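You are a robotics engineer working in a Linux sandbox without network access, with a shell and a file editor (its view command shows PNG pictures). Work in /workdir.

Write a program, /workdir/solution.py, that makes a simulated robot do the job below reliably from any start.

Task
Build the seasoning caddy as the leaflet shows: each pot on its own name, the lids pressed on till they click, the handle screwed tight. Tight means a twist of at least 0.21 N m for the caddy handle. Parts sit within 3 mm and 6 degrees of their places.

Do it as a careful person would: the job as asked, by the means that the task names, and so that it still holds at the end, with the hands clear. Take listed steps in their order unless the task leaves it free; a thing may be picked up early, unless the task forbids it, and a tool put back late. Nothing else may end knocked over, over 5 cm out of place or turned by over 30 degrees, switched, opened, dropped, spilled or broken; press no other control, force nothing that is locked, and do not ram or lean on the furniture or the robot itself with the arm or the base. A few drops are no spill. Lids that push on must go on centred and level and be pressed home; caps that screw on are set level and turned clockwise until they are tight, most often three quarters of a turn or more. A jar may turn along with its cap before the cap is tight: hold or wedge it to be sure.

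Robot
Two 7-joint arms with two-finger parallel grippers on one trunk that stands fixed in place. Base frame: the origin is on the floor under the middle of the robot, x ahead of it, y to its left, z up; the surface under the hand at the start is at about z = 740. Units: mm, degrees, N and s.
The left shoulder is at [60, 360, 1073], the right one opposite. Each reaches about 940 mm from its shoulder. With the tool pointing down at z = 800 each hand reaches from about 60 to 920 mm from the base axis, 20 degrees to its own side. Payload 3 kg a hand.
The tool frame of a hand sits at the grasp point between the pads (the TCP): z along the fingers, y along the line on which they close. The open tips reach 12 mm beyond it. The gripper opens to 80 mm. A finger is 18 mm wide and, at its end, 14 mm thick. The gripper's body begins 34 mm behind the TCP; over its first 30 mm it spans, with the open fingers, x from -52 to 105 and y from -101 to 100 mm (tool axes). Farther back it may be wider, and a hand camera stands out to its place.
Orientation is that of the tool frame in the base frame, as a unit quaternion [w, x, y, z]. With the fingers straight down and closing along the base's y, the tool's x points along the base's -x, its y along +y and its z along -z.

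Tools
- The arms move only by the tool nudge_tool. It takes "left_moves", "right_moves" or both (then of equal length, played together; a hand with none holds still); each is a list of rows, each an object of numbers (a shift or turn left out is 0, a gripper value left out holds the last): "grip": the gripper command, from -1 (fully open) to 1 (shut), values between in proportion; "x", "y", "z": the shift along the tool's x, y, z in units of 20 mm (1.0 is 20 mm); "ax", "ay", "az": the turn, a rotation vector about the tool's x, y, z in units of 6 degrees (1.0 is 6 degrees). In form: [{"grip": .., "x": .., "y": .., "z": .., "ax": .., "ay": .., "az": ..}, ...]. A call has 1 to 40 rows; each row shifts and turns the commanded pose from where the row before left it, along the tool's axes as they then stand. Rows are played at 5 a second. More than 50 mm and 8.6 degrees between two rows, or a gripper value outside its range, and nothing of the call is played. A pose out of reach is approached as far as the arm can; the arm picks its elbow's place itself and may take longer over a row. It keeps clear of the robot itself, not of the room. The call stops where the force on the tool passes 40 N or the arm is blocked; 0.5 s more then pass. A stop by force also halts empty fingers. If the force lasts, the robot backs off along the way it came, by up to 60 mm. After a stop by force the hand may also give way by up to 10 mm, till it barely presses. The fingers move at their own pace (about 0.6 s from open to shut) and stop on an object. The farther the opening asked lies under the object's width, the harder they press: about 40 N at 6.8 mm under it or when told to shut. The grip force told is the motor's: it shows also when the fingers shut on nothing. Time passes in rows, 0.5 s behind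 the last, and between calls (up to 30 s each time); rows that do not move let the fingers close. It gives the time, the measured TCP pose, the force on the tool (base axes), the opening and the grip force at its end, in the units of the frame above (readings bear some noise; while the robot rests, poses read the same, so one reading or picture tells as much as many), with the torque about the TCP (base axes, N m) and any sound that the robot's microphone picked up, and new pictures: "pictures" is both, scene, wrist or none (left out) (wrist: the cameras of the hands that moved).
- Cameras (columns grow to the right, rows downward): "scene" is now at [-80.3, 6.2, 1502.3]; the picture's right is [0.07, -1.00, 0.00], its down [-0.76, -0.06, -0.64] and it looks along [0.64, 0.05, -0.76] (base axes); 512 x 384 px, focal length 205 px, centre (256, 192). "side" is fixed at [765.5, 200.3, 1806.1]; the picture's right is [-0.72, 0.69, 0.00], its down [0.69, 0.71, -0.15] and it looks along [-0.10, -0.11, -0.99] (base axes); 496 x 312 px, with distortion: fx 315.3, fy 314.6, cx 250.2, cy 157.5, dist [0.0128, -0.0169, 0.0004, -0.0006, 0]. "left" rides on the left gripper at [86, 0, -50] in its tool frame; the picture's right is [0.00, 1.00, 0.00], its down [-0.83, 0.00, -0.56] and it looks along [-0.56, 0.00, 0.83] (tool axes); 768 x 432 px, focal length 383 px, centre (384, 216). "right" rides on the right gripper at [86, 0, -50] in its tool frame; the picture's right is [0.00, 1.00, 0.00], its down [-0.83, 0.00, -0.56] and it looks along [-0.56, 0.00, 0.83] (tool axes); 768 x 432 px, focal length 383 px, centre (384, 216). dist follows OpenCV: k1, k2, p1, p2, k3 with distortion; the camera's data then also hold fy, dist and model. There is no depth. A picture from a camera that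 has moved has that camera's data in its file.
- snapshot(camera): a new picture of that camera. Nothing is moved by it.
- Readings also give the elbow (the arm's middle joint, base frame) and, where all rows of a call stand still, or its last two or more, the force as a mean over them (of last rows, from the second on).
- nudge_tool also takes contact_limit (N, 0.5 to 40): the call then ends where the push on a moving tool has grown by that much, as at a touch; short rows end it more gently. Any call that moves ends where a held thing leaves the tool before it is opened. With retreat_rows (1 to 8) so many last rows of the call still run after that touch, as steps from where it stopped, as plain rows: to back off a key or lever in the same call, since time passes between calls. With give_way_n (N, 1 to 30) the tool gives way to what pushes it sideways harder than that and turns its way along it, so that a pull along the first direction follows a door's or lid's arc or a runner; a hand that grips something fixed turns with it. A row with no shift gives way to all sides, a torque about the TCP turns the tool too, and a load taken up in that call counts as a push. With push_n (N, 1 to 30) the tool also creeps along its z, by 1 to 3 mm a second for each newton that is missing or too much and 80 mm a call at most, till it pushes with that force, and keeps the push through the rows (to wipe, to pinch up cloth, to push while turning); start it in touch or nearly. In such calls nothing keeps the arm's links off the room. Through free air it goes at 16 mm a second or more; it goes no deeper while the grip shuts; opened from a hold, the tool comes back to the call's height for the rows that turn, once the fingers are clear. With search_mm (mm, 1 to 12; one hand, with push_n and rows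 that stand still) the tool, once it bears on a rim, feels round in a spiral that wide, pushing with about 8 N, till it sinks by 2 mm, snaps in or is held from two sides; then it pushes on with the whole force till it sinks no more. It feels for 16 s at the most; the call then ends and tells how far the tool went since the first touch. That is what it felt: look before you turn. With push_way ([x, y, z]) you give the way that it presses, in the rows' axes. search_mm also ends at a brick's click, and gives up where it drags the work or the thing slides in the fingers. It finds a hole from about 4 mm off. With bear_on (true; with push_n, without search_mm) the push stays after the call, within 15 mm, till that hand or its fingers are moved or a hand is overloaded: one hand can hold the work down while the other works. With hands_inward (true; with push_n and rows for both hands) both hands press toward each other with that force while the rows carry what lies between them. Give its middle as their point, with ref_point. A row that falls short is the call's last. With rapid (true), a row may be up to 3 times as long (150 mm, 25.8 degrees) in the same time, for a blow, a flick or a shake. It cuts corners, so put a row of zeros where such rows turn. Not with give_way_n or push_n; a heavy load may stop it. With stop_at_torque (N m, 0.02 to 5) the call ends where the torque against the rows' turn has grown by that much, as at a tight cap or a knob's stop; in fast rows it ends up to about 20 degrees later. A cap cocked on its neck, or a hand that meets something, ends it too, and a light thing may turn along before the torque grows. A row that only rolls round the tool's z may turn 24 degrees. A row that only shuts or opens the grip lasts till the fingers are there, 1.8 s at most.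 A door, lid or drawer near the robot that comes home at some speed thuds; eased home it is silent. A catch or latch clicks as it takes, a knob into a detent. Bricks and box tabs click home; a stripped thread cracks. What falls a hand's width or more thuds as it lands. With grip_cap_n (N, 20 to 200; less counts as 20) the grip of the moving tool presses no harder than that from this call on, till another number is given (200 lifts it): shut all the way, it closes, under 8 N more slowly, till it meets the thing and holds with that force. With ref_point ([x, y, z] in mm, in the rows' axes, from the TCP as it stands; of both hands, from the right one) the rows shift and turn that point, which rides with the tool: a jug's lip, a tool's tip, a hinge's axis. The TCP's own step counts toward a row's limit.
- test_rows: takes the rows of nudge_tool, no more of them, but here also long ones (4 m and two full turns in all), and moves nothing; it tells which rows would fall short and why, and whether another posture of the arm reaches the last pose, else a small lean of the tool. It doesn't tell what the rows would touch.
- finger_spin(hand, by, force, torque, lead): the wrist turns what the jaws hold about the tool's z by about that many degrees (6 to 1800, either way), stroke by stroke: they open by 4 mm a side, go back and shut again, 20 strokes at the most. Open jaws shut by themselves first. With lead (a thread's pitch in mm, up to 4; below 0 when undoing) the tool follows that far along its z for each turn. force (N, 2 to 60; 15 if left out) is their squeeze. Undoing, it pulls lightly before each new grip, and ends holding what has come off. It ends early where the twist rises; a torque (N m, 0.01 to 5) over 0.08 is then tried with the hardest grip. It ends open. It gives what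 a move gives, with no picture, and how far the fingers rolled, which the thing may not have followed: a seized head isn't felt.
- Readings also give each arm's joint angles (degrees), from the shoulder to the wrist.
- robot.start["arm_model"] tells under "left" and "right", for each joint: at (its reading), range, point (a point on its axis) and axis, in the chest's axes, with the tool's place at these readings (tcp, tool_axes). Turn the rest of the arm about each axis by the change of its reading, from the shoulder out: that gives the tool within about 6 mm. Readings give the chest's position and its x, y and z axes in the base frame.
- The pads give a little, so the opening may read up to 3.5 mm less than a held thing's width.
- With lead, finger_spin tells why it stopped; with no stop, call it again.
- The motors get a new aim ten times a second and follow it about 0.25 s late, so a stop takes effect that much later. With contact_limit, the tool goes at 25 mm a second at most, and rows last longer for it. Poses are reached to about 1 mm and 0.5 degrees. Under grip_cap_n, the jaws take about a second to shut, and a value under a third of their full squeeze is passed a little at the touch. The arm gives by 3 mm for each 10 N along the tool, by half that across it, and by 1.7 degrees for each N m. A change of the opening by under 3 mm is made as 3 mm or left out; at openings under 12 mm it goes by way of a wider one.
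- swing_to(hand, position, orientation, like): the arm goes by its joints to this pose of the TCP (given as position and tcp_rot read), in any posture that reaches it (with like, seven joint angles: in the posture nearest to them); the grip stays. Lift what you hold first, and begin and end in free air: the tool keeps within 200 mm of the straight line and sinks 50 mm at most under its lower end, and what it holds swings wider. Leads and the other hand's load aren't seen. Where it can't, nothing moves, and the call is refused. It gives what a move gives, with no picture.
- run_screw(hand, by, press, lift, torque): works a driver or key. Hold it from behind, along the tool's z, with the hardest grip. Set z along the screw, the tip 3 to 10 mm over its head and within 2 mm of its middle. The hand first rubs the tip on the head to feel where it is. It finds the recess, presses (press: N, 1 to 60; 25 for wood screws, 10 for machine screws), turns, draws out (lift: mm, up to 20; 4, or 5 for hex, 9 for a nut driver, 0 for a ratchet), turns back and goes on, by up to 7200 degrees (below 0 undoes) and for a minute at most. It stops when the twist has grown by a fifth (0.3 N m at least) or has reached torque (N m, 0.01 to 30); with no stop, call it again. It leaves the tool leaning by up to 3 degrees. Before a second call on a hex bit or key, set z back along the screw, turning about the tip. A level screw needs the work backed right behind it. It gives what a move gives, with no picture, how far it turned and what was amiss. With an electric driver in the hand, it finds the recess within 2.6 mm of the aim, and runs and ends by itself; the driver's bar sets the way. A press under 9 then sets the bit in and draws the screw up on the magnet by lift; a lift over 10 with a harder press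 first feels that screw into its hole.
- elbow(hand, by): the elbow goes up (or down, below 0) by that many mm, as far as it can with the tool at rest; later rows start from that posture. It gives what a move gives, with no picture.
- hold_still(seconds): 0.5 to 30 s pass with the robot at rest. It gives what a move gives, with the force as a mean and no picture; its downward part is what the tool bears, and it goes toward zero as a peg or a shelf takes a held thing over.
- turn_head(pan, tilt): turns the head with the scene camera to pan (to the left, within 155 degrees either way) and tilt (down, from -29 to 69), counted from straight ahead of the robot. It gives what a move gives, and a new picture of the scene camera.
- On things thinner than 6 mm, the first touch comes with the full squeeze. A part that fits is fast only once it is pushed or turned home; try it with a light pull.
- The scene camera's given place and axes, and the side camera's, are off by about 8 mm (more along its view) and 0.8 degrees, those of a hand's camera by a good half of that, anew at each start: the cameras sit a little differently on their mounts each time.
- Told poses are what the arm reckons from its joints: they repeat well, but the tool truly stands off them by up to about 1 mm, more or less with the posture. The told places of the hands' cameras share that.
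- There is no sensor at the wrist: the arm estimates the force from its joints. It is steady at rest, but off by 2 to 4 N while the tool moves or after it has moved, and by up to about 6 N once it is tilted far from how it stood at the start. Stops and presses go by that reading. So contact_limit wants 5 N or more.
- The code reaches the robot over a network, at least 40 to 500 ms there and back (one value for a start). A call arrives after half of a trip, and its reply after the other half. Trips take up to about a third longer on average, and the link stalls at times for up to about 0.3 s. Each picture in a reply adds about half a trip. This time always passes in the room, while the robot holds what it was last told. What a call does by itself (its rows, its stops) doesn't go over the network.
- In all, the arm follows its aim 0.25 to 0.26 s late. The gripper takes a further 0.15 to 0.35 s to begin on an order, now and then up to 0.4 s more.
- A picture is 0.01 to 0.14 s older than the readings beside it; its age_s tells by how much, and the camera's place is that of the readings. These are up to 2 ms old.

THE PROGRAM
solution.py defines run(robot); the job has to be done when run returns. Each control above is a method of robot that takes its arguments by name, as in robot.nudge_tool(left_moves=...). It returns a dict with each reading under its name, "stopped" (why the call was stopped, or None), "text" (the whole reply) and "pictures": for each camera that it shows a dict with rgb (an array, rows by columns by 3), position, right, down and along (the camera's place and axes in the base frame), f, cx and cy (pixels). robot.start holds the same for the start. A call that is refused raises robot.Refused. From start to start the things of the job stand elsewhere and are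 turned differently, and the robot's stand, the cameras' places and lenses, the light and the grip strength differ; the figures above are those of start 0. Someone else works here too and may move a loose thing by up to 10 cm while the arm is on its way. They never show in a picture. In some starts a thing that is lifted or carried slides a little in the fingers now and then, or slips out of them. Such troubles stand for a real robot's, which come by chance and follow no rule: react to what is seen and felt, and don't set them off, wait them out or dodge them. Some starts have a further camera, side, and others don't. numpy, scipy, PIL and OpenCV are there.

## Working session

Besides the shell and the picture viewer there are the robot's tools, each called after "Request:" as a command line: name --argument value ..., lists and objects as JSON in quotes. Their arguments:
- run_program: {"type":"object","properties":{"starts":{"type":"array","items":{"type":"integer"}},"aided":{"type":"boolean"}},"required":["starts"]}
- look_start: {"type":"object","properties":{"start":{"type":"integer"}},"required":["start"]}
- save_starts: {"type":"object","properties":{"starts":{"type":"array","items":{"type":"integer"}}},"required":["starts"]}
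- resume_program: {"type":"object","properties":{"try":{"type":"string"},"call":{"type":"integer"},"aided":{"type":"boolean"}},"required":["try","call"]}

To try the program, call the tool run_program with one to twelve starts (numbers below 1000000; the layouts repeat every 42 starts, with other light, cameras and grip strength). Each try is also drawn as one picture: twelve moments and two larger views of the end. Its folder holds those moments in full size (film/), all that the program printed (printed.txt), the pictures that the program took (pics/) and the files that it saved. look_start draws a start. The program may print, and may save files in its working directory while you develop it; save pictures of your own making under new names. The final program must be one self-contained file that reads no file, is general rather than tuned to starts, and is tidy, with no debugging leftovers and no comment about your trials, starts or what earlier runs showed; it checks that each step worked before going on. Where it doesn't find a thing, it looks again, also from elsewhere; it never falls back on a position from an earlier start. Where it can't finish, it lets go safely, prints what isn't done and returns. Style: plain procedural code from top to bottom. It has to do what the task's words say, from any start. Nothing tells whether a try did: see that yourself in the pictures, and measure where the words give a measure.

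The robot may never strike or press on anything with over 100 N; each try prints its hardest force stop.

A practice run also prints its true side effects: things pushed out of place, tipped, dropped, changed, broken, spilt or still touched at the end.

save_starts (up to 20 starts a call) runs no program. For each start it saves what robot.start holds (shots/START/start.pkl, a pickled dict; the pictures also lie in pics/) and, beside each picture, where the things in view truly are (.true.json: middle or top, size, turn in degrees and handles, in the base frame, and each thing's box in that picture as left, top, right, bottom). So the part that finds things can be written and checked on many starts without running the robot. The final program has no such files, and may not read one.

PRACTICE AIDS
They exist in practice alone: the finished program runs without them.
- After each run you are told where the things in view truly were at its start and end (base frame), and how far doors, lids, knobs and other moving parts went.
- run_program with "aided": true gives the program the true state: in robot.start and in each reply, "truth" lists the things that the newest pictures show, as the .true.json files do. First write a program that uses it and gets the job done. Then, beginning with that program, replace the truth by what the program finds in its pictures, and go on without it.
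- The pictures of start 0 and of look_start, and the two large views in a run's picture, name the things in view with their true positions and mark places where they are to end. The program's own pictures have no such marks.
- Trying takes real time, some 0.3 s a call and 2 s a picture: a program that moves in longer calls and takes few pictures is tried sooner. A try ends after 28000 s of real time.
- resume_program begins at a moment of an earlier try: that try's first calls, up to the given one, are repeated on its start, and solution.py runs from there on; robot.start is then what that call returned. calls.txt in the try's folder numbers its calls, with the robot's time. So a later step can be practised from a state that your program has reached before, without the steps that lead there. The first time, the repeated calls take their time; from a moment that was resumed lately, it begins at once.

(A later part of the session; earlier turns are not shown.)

```bash
cd /workdir/dev; cat p4_steps.py
```

```text
# ---------------------------------------------------------------- looking around

FOUND = 0.68  # the least score of a pattern that counts


def seat(name):
    """The pose in which a part belongs."""
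    return things["base"] @ pose(SEATS[name])


def at_seat(name, frame):
    """Is this pose that of the part's seat, as nearly as the pictures can tell?"""
    miss = step_between(seat(name), frame)
    slack = 2 if name == "plate" else 6
    return np.linalg.norm(miss[:2]) < 5 and abs(miss[2]) < slack and tilt(frame) < slack


def leeway(name, frame):
    """How far the shifts and turns of a part that has been found may be off."""
    if name == "plate":
        return 10, 10, 12, 20, 20, 6
    if perched(name, frame):
        return 8, 8, 6, 10, 10, 2
    if lying(frame):
        return (0.5, 8, 8, 6, 0.05, 0.01) if name in POTS else (4, 8, 8, 4, 5, 0.01)
    return 8, 8, 0.3, 0.05, 0.05, 0.01


def move_caddy(base):
    """Note a new pose of the base; the parts that are done go with it."""
    change = base @ np.linalg.inv(things["base"])
    for name in done | {"base"}:
        things[name] = change @ things[name]


def photograph_table(variant):
    """Pictures of the whole table from both hands; each variant takes them from other places."""
    dx, dy = ((0, 0), (-55, -25), (-20, -60))[variant % 3]
    seen.update(views=[], count=seen.get("count", 0) + 1)
    layer.cache_clear()
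    for hand in sorted(SIDE, key=lambda hand: arms[hand]["parked"]):
        set_fingers(hand, 80)
        for x, y, pitch in ((460, 90, -8), (680, 110, 0), (675, 380, 0), (420, 360, -6)):
            travel(hand, tool_pose((x + dx, (y + dy) * SIDE[hand], 1075), 0, pitch))
            seen["views"].append(look(hand))


def photograph_caddy():
    """Add close pictures of the caddy from all round to the survey."""
    middle = things["base"][:3, 3]
    hand = "left" if middle[1] > 0 else "right"
    layer.cache_clear()
    for yaw in heading(middle - SHOULDER[hand]) + np.array([0, -50, -100, 50, 100]):
        travel(hand, tool_pose(transform(pose(middle, yaw), np.array([-90, 0, 240])), yaw))
        seen["views"].append(look(hand))


def due():
    """The parts of the leaflet's present step that are not yet done."""
    step = next((step for step in STEPS if not done.issuperset(step)), [])
    return [name for name in step if name not in done]


def guesses(name):
    """Scores and poses at which the survey may show a part, the likeliest first."""
    if name == "plate":
        yield find_plate(things)
    elif name == "handle":
        yield max(find_lying_handle(others("plate")), find_standing_handle(things),
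                  key=lambda match: match[0])
    else:
        yield from [find_lid(things)] if name in LIDS else find_standing_pot(name, things)
    if name in due():
        yield from (find_in_seat(name, seat(part)) for part in due())
    if name == "plate":
        yield from find_fallen_plate(others("base"), things["base"])
    elif name in POTS:
        yield from find_lying_pot(name, things)


def find_parts():
    """Find the parts that are not yet done. An outline has to bear out each doubtful guess."""
    missing = [name for name in PARTS if name not in done]
    for name in missing:
        things.pop(name, None)
    for name in missing:
        for rank, (score, frame) in enumerate(guesses(name)):
            if score < FOUND:
                continue
            fitted, quality = measure(name, frame, seen["views"], things, leeway(name, frame))
            if quality > {"lying pot": 0.65, "lid": 0.45}.get(shape(name, frame), 0.55):
                frame = fitted
            elif rank or score < 0.85 or name in POTS:
                continue
            if distance(transform(frame, np.array([0, 0, 6])), others(*done)) > -4:
                things[name] = frame
                break


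def find_lost_part(name):
    """Take the best-fitting outline of a fallen pot or lid that has room among the other things."""
    body = skin(SOLIDS[kind(name)])
    fits = [measure(name, frame, seen["views"], things, (8, 8, 8, 10, 10, 2), 0)
            for score, frame in find_fallen(name, things, things["base"]) if score > 0.6]
    for frame, quality in sorted(fits, key=lambda fit: -fit[1]):
        points = transform(frame, body[body[:, 2] > 10])
        room = np.minimum(distance(points, things), points[:, 2] - TABLE)
        if quality > 0.5 and room.min() > -8 and np.median(room) > 2:
            things[name] = frame
            return


def survey():
    """Look the table over again, from other places than the last time."""
    photograph_table(seen["count"])
    former = things["base"]
    if not locate_caddy(seen["views"]):
        move_caddy((find_caddy(former) if "plate" in done else find_base())[1])
        if not locate_caddy(seen["views"]):
            move_caddy(former)
    find_parts()
    lost = [name for name in due() if name in POTS + LIDS and name not in things]
    if lost:
        photograph_caddy()
    for name in lost:
        find_lost_part(name)


def calibrate(hand):
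    """Learn how the camera sits on the hand from pictures of the base taken all around."""
    shoulder = SHOULDER[hand][:2]
    line = things["base"][:2, 3] - shoulder
    span = np.linalg.norm(line)
    sightings = []
    for reach, z, turn in ((min(span - 110, 680), 930, 0), (min(span, 730), 905, 80),
                           (min(span, 730), 905, 0), (min(span, 730), 905, -80)):
        travel(hand, tool_pose((*(shoulder + line / span * reach), z), heading(line) + turn))
        view = look(hand)
        frame, quality = measure("base", things["base"], [view], things, (8, 8, 8, 2, 2, 4), 16)
        if quality > 0.7:
            sightings.append((view["told"], np.linalg.inv(camera_pose(view)) @ frame))
    if len(sightings) < 3:
        return False

    def base_at(values):
        return things["base"] @ pose((values[6], values[7], 0), values[8])

    def residuals(values):
        misses = [step_between(base_at(values), told @ small_step(values[:6]) @ sighting)
                  for told, sighting in sightings]
        weighted = np.array(misses) * (1, 1, 1, 2, 2, 3)
        return np.r_[values[:6] / (20, 20, 20, 2, 2, 2), weighted.ravel()]

    fit = least_squares(residuals, np.zeros(9))
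    if abs(fit.fun[6:]).max() > 2:
        return False
    arms[hand]["correction"] = small_step(fit.x[:6])
    things["base"] = base_at(fit.x)
    return True


def get_bearings():
    """Find the base, the leaflet and the walls, calibrate both cameras, find the parts."""
    waiting = ["right", "left"]
    for variant in range(4):
        photograph_table(variant)
        find_walls()
        score, frame = find_leaflet()
        if score > 0.6:
            things["leaflet"] = frame
        score, frame = find_base()
        if score > 0.55:
            things["base"] = frame
            waiting = [hand for hand in waiting if not calibrate(hand)]
        if not waiting:
            layer.cache_clear()
            find_parts()
            return True
    return False


def locate_caddy(views):
    """Measure the caddy anew. False if it isn't within a few mm of where it was."""
    name = "plate" if "plate" in done else "base"
    frame, quality = measure(name, things[name], views, things, (8, 8, 0.05, 0.02, 0.02, 4))
    if quality > 0.5:
        x, y, *_, yaw = step_between(things[name], frame)
        move_caddy(things["base"] @ pose((x, y, 0), yaw))
    return quality > 0.5


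# ---------------------------------------------------------------- picking and setting down

def holding(hand):
    """Does the fingers' gap still match the part that was taken?"""
    held = arms[hand]["held"]
    return bool(held) and abs(reading(hand, "finger_gap") - held.width) < 4


def locate(hand, name, hold):
    """Measure a part from above its grasp. False if it isn't where it was."""
    for _ in range(3):
        frame = things[name] @ hold
        lowest = transform(frame, hand_points(reading(hand, "finger_gap")))[:, 2].min()
        over = shifted(frame, z=max(125 if name == "plate" else 75, TABLE + 82 - lowest))
        if not travel(hand, over):
            return False
        views = [look(hand)]
        if lying(things[name]) or perched(name, things[name]):
            sideways = over[:3, 1] * -np.sign(over[:3, 1] @ from_shoulder(hand, over))
            travel(hand, shifted(over, *(sideways * 70 + (0, 0, 10))))
            views.append(look(hand))
        frame, quality = measure(name, things[name], views, things, leeway(name, things[name]))
        if quality < 0.55:
            return False
        moved = np.linalg.norm(frame[:3, 3] - things[name][:3, 3])
        things[name] = frame
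        if moved < 12:
            return travel(hand, at_height(frame @ hold, over[2, 3]))
    return False


def take_hold(name, way):
    """Come down on a part, feeling for anything in the way, and shut the fingers on it."""
    hand, grip, spin = way.hand, way.grip, way.pick_spin
    if name != "plate":
        things[name], spin = things[name] @ pose(yaw=spin), 0
    hold = grasp(grip, spin, way.pitch)
    set_fingers(hand, grip.opening, grip_cap_n=200)
    arms[hand]["missed"].append(things[name] @ hold)
    if not locate(hand, name, hold):
        return False
    wanted = things[name] @ hold
    goal = above_table(wanted, grip.opening)
    to_table = goal[2, 3] > wanted[2, 3]
    move_exactly(hand, at_height(goal, arms[hand]["aim"][2, 3]))
    touched = move(hand, shifted(goal, z=10), 5, contact_limit=7)
    if not touched:
        touched = move(hand, shifted(goal, z=-2.5 * to_table), 1.2, contact_limit=5)
    if touched:
        rise(hand, 1)
    short = tool(hand)[2, 3] - wanted[2, 3]
    if short < 12.5 and (name == "plate" or tool(hand)[2, 3] - goal[2, 3] < 7):
        set_fingers(hand, 0)
        in_hand = np.linalg.inv(shifted(wanted, z=short)) @ things[name]
        arms[hand]["held"] = Held(name, in_hand, grip.width, spin)
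    if holding(hand):
        arms[hand]["missed"].pop()
    else:
        let_go(hand, grip.opening)
    return holding(hand)


def measure_held(hand, view):
    """See how the part sits in the fingers now: it may have slid down in them. Of a pot, only
    a short arc of the rim shows."""
    held = arms[hand]["held"]
    former = view["tool"] @ held.pose
    spread = {"plate": (3, 3, 3, 3, 3, 1), "pot": (0.01, 1, 2, 0.01, 0.01, 0.01),
              "lid": (2, 1, 1, 0.02, 0.15, 0.01), "handle": (2, 1, 0.4, 0.4, 4, 0.01)}
    fits = []
    for drop in (0, 4, 8, 12):
        frame, quality = measure(held.name, shifted(former, z=-drop), [view], {},
                                 spread[kind(held.name)], 4)
        if quality > (0.55 if held.name in POTS else 0.4):
            aside = np.linalg.norm((frame - former)[:2, 3])
            fits.append((quality - 0.04 * aside - 0.012 * drop, frame))
    if fits:
        frame = max(fits, key=lambda fit: fit[0])[1]
        arms[hand]["held"] = held._replace(pose=np.linalg.inv(view["tool"]) @ frame)


def pick(name, way):
    """Take a part and lift it a little. False if it isn't in the fingers then."""
    if not take_hold(name, way):
        return False
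    rise(way.hand, 25, 5)
    if not holding(way.hand):
        let_go(way.hand, way.grip.opening)
    elif not lying(things[name]):
        measure_held(way.hand, look(way.hand))
    return holding(way.hand)


def let_go(hand, opening):
    """Open the fingers and draw back upward."""
    arms[hand]["held"] = None
    set_fingers(hand, opening)
    rise(hand, 45, 8)


def tool_for(hand, place, spin):
    """Tool pose that puts the held part at a place, with the hand turned by spin on it."""
    held = arms[hand]["held"]
    return place @ pose(yaw=spin - held.spin) @ np.linalg.inv(held.pose)


def lower(hand, goal, start, spare):
    """Feel the way down from start mm over a pose to spare mm under it; gives the height left."""
    move_exactly(hand, shifted(goal, z=start))
    move(hand, shifted(goal, z=-spare), 2, contact_limit=6)
    return tool(hand)[2, 3] - goal[2, 3]


def release_gently(hand):
    """Lower what the hand holds till it bears on something, and let it go there."""
    def touch_down():
        aim = arms[hand]["aim"]
        lowest = transform(aim, hand_points(held.width, held))[:, 2].min()
        return move(hand, shifted(aim, z=TABLE - lowest - 8), 2.5, contact_limit=6)

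    held = arms[hand]["held"]
    if holding(hand):
        if touch_down() == NO_WAY:
            unwind(hand, things[held.name])
            touch_down()
        rise(hand, 1)
        set_fingers(hand, held.width + 4)
        things[held.name] = tool(hand) @ held.pose
    let_go(hand, min(80, max(held.width + 16, 50 if held.name == "handle" else 0)))


def set_down(hand, places):
    """Put the held part on the table, at the first (place, spin) that the arm gets to."""
    name, _, width, _ = arms[hand]["held"]
    for place, spin in places:
        above = shifted(above_table(tool_for(hand, place, spin), width), z=18)
        if holding(hand) and travel(hand, above) and holding(hand):
            move_exactly(hand, above)
            release_gently(hand)
            things[name] = place
            return True
    release_gently(hand)
    return False


def pass_on(name, ways):
    """Bring a part to another place on the table, or else back to where it was."""
    if not ways or not pick(name, ways[0]):
        return False
    hand = ways[0].hand
    alike = [(way.target, way.drop_spin) for way in ways if way[1:5] == ways[0][1:5]]
    return set_down(hand, alike[:5] + [(things[name], arms[hand]["held"].spin)])


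# ---------------------------------------------------------------- assembling

# Per part: height over its seat of the look before, height where feeling starts, height under
# which it has gone in, and the distance between tries.
ENTRY = {"plate": (85, 24, 6.0, 1.1), "pot": (92, 50, 21.0, 1.8), "lid": (60, 22, 5.5, 1.4),
         "handle": (80, 28, 8.0, 1.4)}
TIGHT = 0.21  # N m
HANDLE_LENGTH = 117
MOST_KNOCKS = 4  # after so many stops by force the job is given up


def take_aim(hand, name, spin):
    """From above the caddy, see the held part and its seat together. Gives the tool's goal."""
    over = shifted(tool_for(hand, seat(name), spin), z=ENTRY[kind(name)][0])
    if not (travel(hand, over) and holding(hand)):
        return None
    view = look(hand)
    measure_held(hand, view)
    things[name] = view["tool"] @ arms[hand]["held"].pose
    if not locate_caddy([view]):
        return None
    place = seat(name)
    if name in LIDS:
        pot = POTS[LIDS.index(name)]
        play_in_well = (0.6, 0.6, 0.3, 0.05, 0.05, 0.01)
        rim, quality = measure(pot, seat(pot), [view], things, play_in_well, 1.5)
        if quality > 0.6:
            place[:2, 3] = rim[:2, 3]
    return tool_for(hand, place, spin)


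def insert(hand, name, spin):
    """Lower the held part into its seat, trying round the aim where it meets a rim. A lid is
    in only when it has clicked."""
    _, start, inside, spacing = ENTRY[kind(name)]
    clicks = link["clicks"]
    for radius, bearings in ((0, [0]), (1, [0, 120, 240]), (0, [0]), (1, [60, 180, 300]),
                             (2, [30, 150, 270]), (2, [90, 210, 330])):
        goal = take_aim(hand, name, spin)
        if goal is None:
            return False
        move(hand, at_height(goal, arms[hand]["aim"][2, 3]))
        if move(hand, shifted(goal, z=start), 5, contact_limit=8):  # something lies in the way
            return False
        for bearing in bearings:
            spot = shifted(goal, *(pose(yaw=bearing)[:2, 0] * radius * spacing))
            left = lower(hand, spot, start, 0.5 if name == "handle" else 3)
            if not holding(hand):
                return False
            if left < inside:
                return name not in LIDS or press_home(hand, clicks)
    return False


def step_down(hand, by):
    """A small step of the commanded pose, which may lie inside what the tool presses on."""
    return play(hand, [shifted(arms[hand]["aim"], z=-z) for z in np.linspace(0, by, 4)])


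def press_home(hand, clicks):
    """Press a lid step by step till it clicks, then take the pressure off."""
    for _ in range(18):
        push = reading(hand, "contact_force")[2]
        if link["clicks"] > clicks or push > 37 or step_down(hand, 1.5):
            break
    for _ in range(4):
        push = reading(hand, "contact_force")[2]
        if push > 6:
            step_down(hand, 0.33 * (2 - push))
    arms[hand]["aim"] = tool(hand)
    return link["clicks"] > clicks


def turn_knob(hand, knob, pitch, yaws, squeeze):
    """Go to the first yaw, squeeze if told to, and turn on. Gives the moment at each further yaw.

    The knob draws the fingers round its true axis, and its given place is corrected by that.
    """
    poses = [tool_pose(knob, yaw, pitch) for yaw in yaws]
    set_fingers(hand, 44)
    move(hand, poses[0], turn=8.4)
    move_exactly(hand, poses[0])
    if squeeze:
        set_fingers(hand, 0, grip_cap_n=squeeze)
    first, moments = tool(hand), []
    for start, goal in zip(poses, poses[1:]):
        play(hand, path(hand, start, goal, 30, 6))
        moments.append(reading(hand, "moment")[2])
    arms[hand]["aim"] = tool(hand)
    if squeeze:
        knob[:2] = (first + tool(hand))[:2, 3] / 2
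    return moments


def feel_twist(hand, knob, pitch, ahead, squeeze):
    """The twist that the handle bears. Single moments are too noisy, so this is the mean over
    small steps with the fingers shut, less that with the fingers open."""
    yaws = ahead + np.arange(30, -25, -3)
    idle = np.mean(turn_knob(hand, knob, pitch, yaws, 0)[5:])
    return np.mean(turn_knob(hand, knob, pitch, yaws, squeeze)[5:]) - idle


def feel_top(hand, knob, pitch, ahead):
    """The height of the knob's top, by touching it with shut fingers."""
    set_fingers(hand, 44)
    move(hand, tool_pose(knob + (0, 0, 40), ahead, pitch), 10)
    set_fingers(hand, 0)
    lower(hand, tool_pose(knob + (0, 0, 20), ahead, pitch), 16, 0)
    top = transform(tool(hand), np.array([[-8, 0, 12], [8, 0, 12]]))[:, 2].min()
    move(hand, tool_pose(knob + (0, 0, 40), ahead, pitch), 10)
    return top


def screw_tight(hand):
    """Run the handle down its four turns of thread and tighten it; it must then sit on the plate.

    The fingers' squeeze limits the twist: they slip at about 0.01 N m for each newton.
    """
    knob = transform(seat("handle"), np.array([0, 0, GRIPS["handle"][0].height + 2]))
    ahead = heading(from_shoulder(hand, tool(hand)))
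    pitch = min(PITCHES["handle"], key=lambda pitch: posture_cost(
        hand, np.array([tool_pose(knob, ahead + yaw, pitch) for yaw in (-35, 35)])).max())
    sweep = 35 if pitch else 85
    twist = 0.0
    for turn, squeeze in ((1460, 34), (170, 40), (340, 40), (340, 40), (340, 40)):
        for _ in range(0, turn, 2 * sweep):
            turn_knob(hand, knob, pitch, (ahead + sweep, ahead - sweep), 24)
            if not holding(hand):
                return False
        twist = feel_twist(hand, knob, pitch, ahead, squeeze)
        if twist > TIGHT + 0.03:
            break
    else:
        return False
    if feel_top(hand, knob, pitch, ahead) < seat("handle")[2, 3] + HANDLE_LENGTH + 2.2:
        return True
    for _ in range(0, 500, 2 * sweep):  # it has jammed on the way down: free it for another go
        turn_knob(hand, knob, pitch, (ahead - sweep, ahead + sweep), 200)
    return False


def finish(hand, name):
    """Make the held part fast in its seat, let it go and look at it."""
    if name in LIDS or (name == "handle" and screw_tight(hand)):
        fast.add(name)
    elif name != "handle":
        rise(hand, 1)
    let_go(hand, arms[hand]["held"].width + 11)
    rise(hand, 50 if name == "plate" else 30)
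    view, things[name] = look(hand), seat(name)
    if name != "plate":
        locate_caddy([view])
    spread = (5, 5, 5, 3, 3, 2) if name == "plate" else (3, 3, 2, 0.3, 0.3, 0.01)
    things[name], quality = measure(name, seat(name), [view], things, spread, 4)
    return quality > 0.45 and tick_off(name)


def tick_off(name):
    """Count a part as done if it was seen in its seat and, where it has to be, is fast."""
    if name in things and at_seat(name, things[name]) and name in ["plate", *POTS, *fast]:
        things[name] = seat(name)
        done.add(name)
    return name in done


def press_again(hand, name, clicks):
    """Press a lid that was found on its pot. If it doesn't click, it has to be home already."""
    clicked = press_home(hand, clicks)
    return clicked or (tool(hand) @ arms[hand]["held"].pose)[2, 3] < seat(name)[2, 3] + 2.5


def fit_part(name):
    """One go at putting a part in its seat. False if the table has to be looked over again."""
    if name not in things or tick_off(name):
        return name in done
    seated = at_seat(name, things[name])  # but not yet fast: it is not lifted again
    if perched(name, things[name]) and not seated:  # the table will level it
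        pass_on(name, ways_to_pass_on(name, 150))
        return False
    ways = ways_to_seat(name)
    awkward = cheapest(ways) > 110 and not seated
    detours = ways_to_pass_on(name, cheapest(ways) - 70) if awkward else []
    if detours or not ways:
        return pass_on(name, detours)
    way, hand, clicks = ways[0], ways[0].hand, link["clicks"]
    if not (take_hold(name, way) if seated else pick(name, way)):
        return False
    source, spin = things[name], arms[hand]["held"].spin
    ready = seated and (name == "handle" or press_again(hand, name, clicks))
    if ready or insert(hand, name, way.drop_spin):
        return finish(hand, name)
    if holding(hand):
        arms[hand]["missed"].append(source @ grasp(way.grip, spin, way.pitch))
        set_down(hand, [(source, spin)])
    else:
        let_go(hand, way.grip.opening)
    return False


def in_the_way(name):
    """Does this loose part rest on the plate, or lie where the full caddy would hinder the hand?"""
    if name == "plate" or np.linalg.norm((things[name] - things["base"])[:2, 3]) > 320:
        crowded = False
    else:
        full = {"seated " + part: seat(part) for part in PARTS[:-1]}
        pitches = LYING if lying(things[name]) else PITCHES[kind(name)]
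        now, later = (cheapest(places[0] for *_, places in picks(name, pitches, scene))
                      for scene in (things, {**things, **full}))
        crowded = later > max(45, now + 25)
    if crowded or name != "handle" or "plate" not in set(things) - done:
        return crowded
    axis = transform(things["handle"], np.c_[np.zeros((20, 2)), np.linspace(0, HANDLE_LENGTH, 20)])
    axis[:, 2] = things["plate"][2, 3] + 2
    return distance(axis, {"plate": things["plate"]}).min() < 8


def clear_the_way(step):
    """Move aside the parts of later steps that are in the way. False if one of them was lost."""
    for name in PARTS[PARTS.index(step[-1]) + 1:]:
        if name in things and in_the_way(name):
            ways = ways_to_lay_down(name) if lying(things[name]) else ways_to_pass_on(name, 110)
            if ways and not pass_on(name, ways):
                return False
    return True


def take_handiest_lid(name):
    """The lids are all alike. Give this name to the one that sits on its pot, else to one that
    has fallen askew, else to the one that is the easiest to bring over."""
    def rank(lid):
        seats = [other for other in LIDS if at_seat(other, things[lid])]
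        if seats:
            return (0 if name in seats else 3), 0
        if perched(lid, things[lid]):
            return 1, 0
        return 2, cheapest(carries(lid, [seat(name)], PITCHES["lid"]))

    loose = [lid for lid in LIDS if lid in things and lid not in done]
    if loose:
        best = min(loose, key=rank)
        frame, former = things.pop(best), things.pop(name, None)
        things[name] = frame
        if former is not None:
            things[best] = former


def work_on(name, step):
    """Up to three goes at a part, with a new look at the table after each that fails."""
    for _ in range(3):
        if name in done or link["knocks"] >= MOST_KNOCKS:
            return
        if name in LIDS:
            take_handiest_lid(name)
        if not (clear_the_way(step) and fit_part(name)):
            survey()


def assemble():
    """Go through the leaflet's steps; none is begun before the one before it is complete."""
    for step in STEPS:
        if "handle" in step:
            survey()
        for name in sorted(step, key=lambda name: -seat(name)[0, 3]) * 3:
            work_on(name, step)
        if not done.issuperset(step):
            return


def run(robot):
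    for record in (arms, things, done, fast, seen):
        record.clear()
    link.update(robot=robot, readings=robot.start, clicks=0, knocks=0)
    for hand in SIDE:
        arms[hand] = {"aim": tool(hand), "correction": np.eye(4), "held": None, "parked": False,
                      "missed": []}
    try:
        if get_bearings():
            assemble()
    except Exception as error:  # a refused call or a failed fit: the hands still have to let go
        print("Stopped:", repr(error))
    for hand in SIDE:
        if arms[hand]["held"]:
            release_gently(hand)
        park(hand)
    missing = [name for name in PARTS if name not in done]
    print("Not done: " + ", ".join(missing) if missing else "The caddy is built.")
```

```bash
cd /workdir/dev; cat p3_motion.py
```

```text
# ---------------------------------------------------------------- moving

PALM, FINGERS = skin(SOLIDS["palm"]), skin(finger_solids(2))
SWING_HEIGHT = 1000.0
PARK = np.array([400.0, 400, 1075])  # where the left hand waits, and mirrored the right one
NO_WAY = "no way"


def command(control, **arguments):
    """Call one of the robot's controls; keep its readings and count clicks and knocks."""
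    reply = getattr(link["robot"], control)(**arguments)
    link["readings"] = reply
    heard = str(reply.get("heard", ""))
    link["clicks"] += "snap" in heard or "click" in heard
    link["knocks"] += "passed its limit" in str(reply["stopped"])
    return reply


def reading(hand, name):
    return link["readings"][f"{hand}_{name}"]


def tool(hand):
    """The measured pose of a hand."""
    w, x, y, z = reading(hand, "tcp_rot")
    frame = pose(reading(hand, "position"))
    frame[:3, :3] = Rotation.from_quat([x, y, z, w]).as_matrix()
    return frame


def from_shoulder(hand, frame):
    """From the arm's shoulder to where the tool's axis meets the wrist."""
    return frame[..., :3, 3] - 207 * frame[..., :3, 2] - SHOULDER[hand]


def posture(hand, frames):
    """The posture with the elbow straight up for a tool pose, or for each of several."""
    line, along, side = from_shoulder(hand, frames), frames[..., :3, 2], SIDE[hand]
    forearm = line
    for _ in range(5):
        offset = unit(forearm - dot(forearm, along)[..., None] * along)
        wrist = line - 88 * offset
        reach = np.linalg.norm(wrist, axis=-1)
        slope = np.arccos(np.clip((reach ** 2 + 47600) / (786 * reach), -1, 1))[..., None] + 0.21
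        across = unit(np.cross((0, 0, 1), wrist))
        forearm = np.cos(slope) * unit(wrist) + np.sin(slope) * np.cross(across, unit(wrist))
    outward, below = np.cross(across, (0, 0, 1)), np.cross(across, forearm)
    upper_arm = wrist - 384 * forearm + 82.5 * below
    shoulder = angle(upper_arm[..., 2], dot(upper_arm, outward)) - 14.6
    elbow = angle(dot(forearm, outward), -forearm[..., 2]) + 90 - shoulder
    roll = -angle(dot(along, below), dot(along, across)) * side
    bend = np.degrees(np.arccos(dot(forearm, along)))
    twist = angle(-dot(offset, frames[..., :3, 0]), -dot(offset, frames[..., :3, 1])) * side
    joints = [-heading(wrist) * side, shoulder, 0, elbow, roll, bend, (twist + 225) % 360 - 225]
    return Posture(joints, reach, SHOULDER[hand] + upper_arm)


def wall_room(hand, point):
    """How far a point is from the table's edge on this hand's side, beyond which a wall may be."""
    wall = things.get(hand + " wall")
    return 150.0 if wall is None else SIDE[hand] * (wall[1, 3] - np.asarray(point)[..., 1]) - 100


def coordinates(hand, frame):
    """x, y, z, yaw, pitch, roll of a tool pose, the yaw counted within the wrist's range."""
    upright = Rotation.from_matrix(frame[:3, :3] @ np.diag([-1.0, 1, -1]))
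    yaw, pitch, roll = upright.as_euler("ZYX", degrees=True)
    middle = heading(from_shoulder(hand, frame)) - 45 * SIDE[hand]
    return np.r_[frame[:3, 3], (yaw - middle + 180) % 360 - 180 + middle, -pitch, roll]


def path(hand, start, goal, stride, turn):
    """Tool poses from start to goal, about stride mm and turn degrees apart. The line bends
    toward the shoulder where the arm would not reach."""
    first, last = coordinates(hand, start), coordinates(hand, goal)
    change = last - first
    count = int(max(np.linalg.norm(change[:3]) / stride, np.linalg.norm(change[3:]) / turn)) + 1
    poses = [tool_pose(place[:3], *place[3:]) for place in np.linspace(first, last, count + 1)]
    reaches = posture(hand, np.array(poses)).reach
    excess = (reaches - max(708, reaches[0], reaches[-1])).clip(0)
    return [shifted(frame, *(-by * unit(from_shoulder(hand, frame)[:2])))
            for frame, by in zip(poses, excess)]


def play(hand, poses, **limits):
    """Take the steps between these poses, from wherever the tool has been told to be."""
    steps = [step_between(*pair) / (20, 20, 20, 6, 6, 6) for pair in zip(poses, poses[1:])]
    rows = [dict(zip(("x", "y", "z", "ax", "ay", "az"), step.tolist())) for step in steps]
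    return command("nudge_tool", **{hand + "_moves": rows}, **limits)["stopped"]


def move(hand, goal, stride=32.0, turn=7.5, **limits):
    """Take the tool straight to a pose. Gives the reason if it was stopped on the way."""
    poses = path(hand, arms[hand]["aim"], goal, stride, turn)
    for first in range(0, len(poses) - 1, 40):
        leg = poses[first:first + 41]
        stopped = play(hand, leg, **limits)
        miss = step_between(leg[-1], tool(hand))
        if stopped or abs(miss).max() > 8:
            arms[hand]["aim"] = tool(hand)
            return stopped or NO_WAY
    arms[hand]["aim"] = goal @ small_step(miss * (0.4 if np.linalg.norm(miss[:3]) < 2 else 1))
    return None


def move_exactly(hand, goal):
    """Move, and make up for what the arm falls short by."""
    for _ in range(3):
        stopped = move(hand, goal, 20)
        miss = step_between(goal, tool(hand))
        if stopped or (np.linalg.norm(miss[:3]) < 0.35 and np.linalg.norm(miss[3:]) < 0.15):
            break


def rise(hand, by, stride=15.0):
    move(hand, shifted(arms[hand]["aim"], z=by), stride)


def set_fingers(hand, opening, **limits):
    command("nudge_tool", **{hand + "_moves": [{"grip": 1 - opening / 40}]}, **limits)


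def swing(hand, goal):
    """Go through free air by the joints, into the posture with the elbow up. Gives the reason
    if the arm was stopped or found no way."""
    x, y, z, w = Rotation.from_matrix(goal[:3, :3]).as_quat()
    joints = np.array(posture(hand, goal).joints)
    try:
        reply = command("swing_to", hand=hand, position=goal[:3, 3].tolist(),
                        orientation=[w, x, y, z], like=joints.tolist())
    except link["robot"].Refused:
        return NO_WAY
    arms[hand]["aim"] = tool(hand)
    return reply["stopped"]


def unwind(hand, toward):
    """Swing to a pose with the fingers down in which all joints are far from their ends."""
    line = unit(toward[:2, 3] - SHOULDER[hand][:2])
    x, y = SHOULDER[hand][:2] + 500 * line
    return swing(hand, tool_pose((x, y, PARK[2]), heading(line) - 45 * SIDE[hand]))


def move_in_legs(hand, goal):
    """A long move. Under rows the elbow strays sideways, so near a wall it is set upright again
    after each short leg."""
    for _ in range(30):
        room = max(60, wall_room(hand, reading(hand, "elbow")))
        legs = path(hand, arms[hand]["aim"], goal, 0.7 * room, room / 5)
        stopped = move(hand, legs[1], 25 if arms[hand]["held"] else 32)
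        upright = wall_room(hand, posture(hand, tool(hand)).elbow)
        if wall_room(hand, reading(hand, "elbow")) < min(150, upright - 25):
            command("elbow", hand=hand, by=100)
        if stopped or len(legs) == 2:
            break
    return stopped


def hand_points(opening, held=None):
    """Surface points of the hand, and of a part that it holds, in the tool frame."""
    points = [PALM, FINGERS + np.sign(FINGERS) * (0, opening / 2 - 1, 0)]
    if held:
        points.append(transform(held.pose, skin(SOLIDS[kind(held.name)])))
    return np.vstack(points)


def others(*names):
    """All things but these."""
    return {name: frame for name, frame in things.items() if name not in names}


def at_height(frame, z):
    return shifted(frame, z=z - frame[2, 3])


def pass_over(hand, goal):
    """Go up, across and down to a pose, just high enough to clear everything."""
    arm = arms[hand]
    points = hand_points(reading(hand, "finger_gap"), arm["held"])
    scene = others("left wall", "right wall", arm["held"] and arm["held"].name)
    start = arm["aim"]
    swept = np.vstack([transform(at_height(frame, 0), points)
                       for frame in path(hand, start, goal, 25, 12)])
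    spare = 10 if arm["held"] else 0  # what is held may slide down
    height = max(start[2, 3], goal[2, 3], TABLE + 80 + spare - swept[:, 2].min())
    while height < 1120 and distance(swept + (0, 0, height - spare), scene).min() < 9:
        height += 5
    for waypoint in (at_height(start, height), at_height(goal, height), goal):
        if abs(step_between(arm["aim"], waypoint)).max() > 1.5 and move_in_legs(hand, waypoint):
            return False
    return True


def go_to(hand, goal):
    """Reach a pose. Long ways go by the joints, but for those of a part that is held upright."""
    start = arms[hand]["aim"]
    change = coordinates(hand, goal) - coordinates(hand, start)
    far = np.linalg.norm(change[:2]) > 120 or np.linalg.norm(change[3:]) > 90
    steep = max(lean(start), lean(goal)) > 45
    if (steep and (far or abs(change[4]) > 25)) or (far and not arms[hand]["held"]):
        high = [at_height(frame, max(frame[2, 3], SWING_HEIGHT)) for frame in (start, goal)]
        if start[2, 3] < SWING_HEIGHT and move_in_legs(hand, high[0]):
            return False
        stopped = swing(hand, high[1])
        if stopped == NO_WAY:
            stopped = unwind(hand, goal) or swing(hand, high[1])
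        if stopped and (steep or stopped != NO_WAY):
            return False
    return pass_over(hand, goal)


def park(hand):
    """Take a hand to where it is clear of the work and of the other arm."""
    if not arms[hand]["parked"]:
        arms[hand]["parked"] = go_to(hand, tool_pose(PARK * (1, SIDE[hand], 1), 0, -10))


def travel(hand, goal):
    """Go to a pose with the other arm out of the way. False if something stopped the arm."""
    park(OTHER[hand])
    arms[hand]["parked"] = False
    return go_to(hand, goal)


def look(hand):
    picture = link["robot"].snapshot(camera=hand)["pictures"][hand]
    return make_view(hand, picture, tool(hand), reading(hand, "finger_gap"))


# ---------------------------------------------------------------- planning

# The pitches at which a part is gripped to be fitted, stood up, and moved as it lies.
PITCHES = {"plate": (0, 6, 12, 18, 27, 36), "pot": (0, 10, 20, 30, 42),
           "lid": (0, 10, 20, 30, 37, 53), "handle": (0, 6, 12)}
STAND_UP, LYING = (66, 78), (66, 78, 90, 102, 114)


def grasp(grip, spin, pitch):
    """The tool's pose in the frame of a part that it holds."""
    across = pose(yaw=spin) @ tool_pose((-grip.aside, 0, grip.height), 0, pitch)
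    return across @ pose((0, 0, -grip.short), 90 * grip.endwise)


def above_table(frame, opening):
    """The tool pose, raised if the finger tips would be under the table's top."""
    tips = np.array([[x, side * (opening / 2 + 12), 12] for x in (-8, 8) for side in (1, -1)])
    return shifted(frame, z=max(0.0, TABLE - transform(frame, tips)[:, 2].min()))


def posture_cost(hand, frames):
    """How awkward each of some tool poses is for an arm; infinite if it is out of its range."""
    (*_, roll, bend, twist), reach, elbow = posture(hand, frames)
    leans, room, wound = lean(frames), wall_room(hand, elbow), abs(twist + 45)
    # A nearly straight wrist drives the elbow out only if the tool leans and the arm is folded.
    bend = np.where(((leans < 4) & (bend > 2)) | ((reach > 680) & (bend > 10)), bend.clip(25), bend)
    tips_and_wrists = np.array([frames[:, :2, 3] - back * frames[:, :2, 2] for back in (0, 207)])
    from_parked = np.linalg.norm(tips_and_wrists - PARK[:2] * (1, -SIDE[hand]), axis=2).min(0)
    in_range = ((240 < reach) & (reach < 716) & (abs(roll) < 115) & (20 < bend) & (bend < 150)
                & (wound < 146) & (room > 80) & (leans < 80) & (from_parked > 240)
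                & (frames[:, 1, 3] * SIDE[hand] > -240))
    cost = (leans / 2 + leans.clip(0, 40) ** 2 / 60 + (reach - 670).clip(0) ** 2 / 60
            + (40 - bend).clip(0) ** 2 / 20 + (abs(twist) + abs(roll)) / 30
            + (wound - 100).clip(0) * (600 - reach).clip(0) / 100
            + np.maximum(130 - room, 0) ** 2 / 40)
    return np.where(in_range, cost, np.inf)


def hand_places(hand, name, frame, grip, pitch, opening, scene):
    """The best places at which the hand has room on a part at a pose."""
    if name == "plate":
        spins = range(0 if grip.aside else 45, 360, 90)
    elif lying(frame):
        spins = heading(frame[2, :2]) + np.add.outer((0, 180), (-24, -12, 0, 12, 24)).ravel()
    else:
        outward = heading(frame[:3, 3] - SHOULDER[hand]) - heading(frame[:2, 0])
        spins = outward + np.arange(0, 360, 15)
    poses = np.array([above_table(frame @ grasp(grip, spin, pitch), opening) for spin in spins])
    costs = posture_cost(hand, poses)
    scene = {other: place for other, place in scene.items() if other != name and (
        kind(other) in ("wall", "leaflet") or np.linalg.norm((place - frame)[:2, 3]) < 380)}
    points, places = hand_points(opening), []
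    if name == "plate":
        points = points[points[:, 2] < 1]  # the tips go into the wells only as far as they can
    for cost, spin, goal in sorted(zip(costs, spins, poses)):
        if cost == np.inf or sum(place.cost <= cost for place in places) >= 2:
            break
        placed = transform(goal, points)
        palm = placed[:len(PALM)]
        room = min(distance(placed, scene).min(), palm[:, 2].min() - TABLE - 14)
        if room < 1.5 or distance(palm, {name: frame}).min() < 1:
            continue
        rows, columns = np.rint((placed[placed[:, 2] < TABLE + 15, :2] - MAP[0, 0]) / CELL).T
        wood = map_coordinates(layer("wood", 12), [rows, columns], order=0).max(initial=0.45)
        askew = 0 if name == "plate" else abs(goal[2, 1])
        misses = np.abs([step_between(miss, goal) for miss in arms[hand]["missed"]]).reshape(-1, 6)
        cost += max(0, 12 - room) ** 2 / 4 + 120 * (wood - 0.45) + 60 * askew
        cost += 15 * ((misses.max(1) < 10).sum() + (misses[:, :3].max(1) < 20).sum())
        cost += grip.short + grip.aside / 2
        places.append(Place(cost, spin, coordinates(hand, goal)[3], lean(goal)))
    return sorted(places)[:2]


def picks(name, pitches, scene):
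    """Hand, grip, pitch and the best places for every way of taking a part where it is."""
    signed = {sign * pitch for pitch in pitches for sign in (1, -1)}
    for hand, grip, pitch in product(SIDE, GRIPS[shape(name, things[name])], signed):
        if abs(pitch) == 90 if grip.endwise else abs(pitch) >= 3 * grip.short:
            places = hand_places(hand, name, things[name], grip, pitch, grip.opening, scene)
            if places:
                yield hand, grip, pitch, places


def carries(name, targets, pitches):
    """Ways to carry a part to one of some places, cheapest first; the first place is the best."""
    if name == "plate" and things[name][2, 3] < TABLE + 12:
        pitches = [0]  # a plate that lies flat on something is held by the very tips of the fingers
    ways = []
    for hand, grip, pitch, places in picks(name, pitches, things):
        for rank, target in enumerate(targets):
            drops = hand_places(hand, name, target, grip, pitch, grip.width + 10, things)
            for start, end in product(places, drops):
                sweep = abs(start.yaw - end.yaw) * min(start.lean, end.lean) / 100
                ways.append(Way(rank + start.cost + end.cost + sweep, hand, grip, pitch,
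                                start.spin, target, end.spin))
    return sorted(ways, key=lambda way: way.cost)


def cheapest(ways):
    return min((way.cost for way in ways), default=np.inf)


def ways_to_seat(name):
    """Carries that bring a part straight to its seat."""
    return [] if lying(things[name]) else carries(name, [seat(name)], PITCHES[kind(name)])


def free_spots(name, size):
    """Some places on the bare table with this much room around them, the handiest first."""
    bare = (layer("table", 3) + layer("red", 3) > 0.6).astype(np.uint8)
    room = cv2.distanceTransform(bare, cv2.DIST_L2, 5)[::8, ::8].ravel() * CELL
    spots = MAP[::8, ::8].reshape(-1, 2)
    points = np.c_[spots, np.full(len(spots), TABLE + 3)]
    room = np.minimum(room, distance(points, others(name))) - size
    from_caddy = np.linalg.norm(spots - things["base"][:2, 3], axis=1)
    detour = from_caddy + np.linalg.norm(spots - things[name][:2, 3], axis=1)
    cost = (detour / 4 + abs(spots[:, 0] - 540) / 2 + abs(spots[:, 1]) / 3
            + 2 * (50 - room).clip(0) + 2 * (190 + size - from_caddy).clip(0))
    chosen = []
    for index in np.argsort(cost):
        if room[index] > 10 and all(np.linalg.norm(spots[index] - spot) > 70 for spot in chosen):
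            chosen.append(spots[index])
            if len(chosen) == 10:
                break
    return [pose((*spot, TABLE)) for spot in chosen]


def ways_to_lay_down(name):
    """Carries that leave a lying part lying, with its top toward the robot."""
    resting = pose((-58, 0, 12), pitch=-87.7) if name == "handle" else pose((-35, 0, 27), pitch=-90)
    targets = [spot @ pose(yaw=yaw) @ resting
               for spot in free_spots(name, 75) for yaw in (135, 225)]
    return carries(name, targets, LYING)


def cost_from(place, name, ways):
    """What the cheapest of a part's ways would cost if the part were at another place."""
    source, things[name] = things[name], place
    cost = cheapest(ways(name))
    things[name] = source
    return cost


def ways_to_pass_on(name, limit):
    """Carries to a place on the table from where a part gets to its seat at less than some cost.
    A lying part is stood up there, unless that is much easier after laying it down elsewhere."""
    def stand_up(part):
        return carries(part, targets, STAND_UP)

    size = {"plate": 120, "pot": 45, "lid": 35, "handle": 35}[kind(name)]
    targets = [spot for spot in free_spots(name, size)
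               if cost_from(spot, name, ways_to_seat) < limit]
    if not lying(things[name]):
        return carries(name, targets, PITCHES[kind(name)])
    if name in LIDS:  # set aslant on its edge, it drops the right way up
        aslant = [spot @ pose((0, 0, 30), yaw, 60) for spot in targets[:3] for yaw in (0, 90, 270)]
        return carries(name, aslant, (*LYING, 122))
    upright, flat = stand_up(name), ways_to_lay_down(name)
    if upright and flat:
        in_two = flat[0].cost + cost_from(flat[0].target, name, stand_up)
        return flat if in_two + 10 < upright[0].cost else upright
    return upright or flat
```

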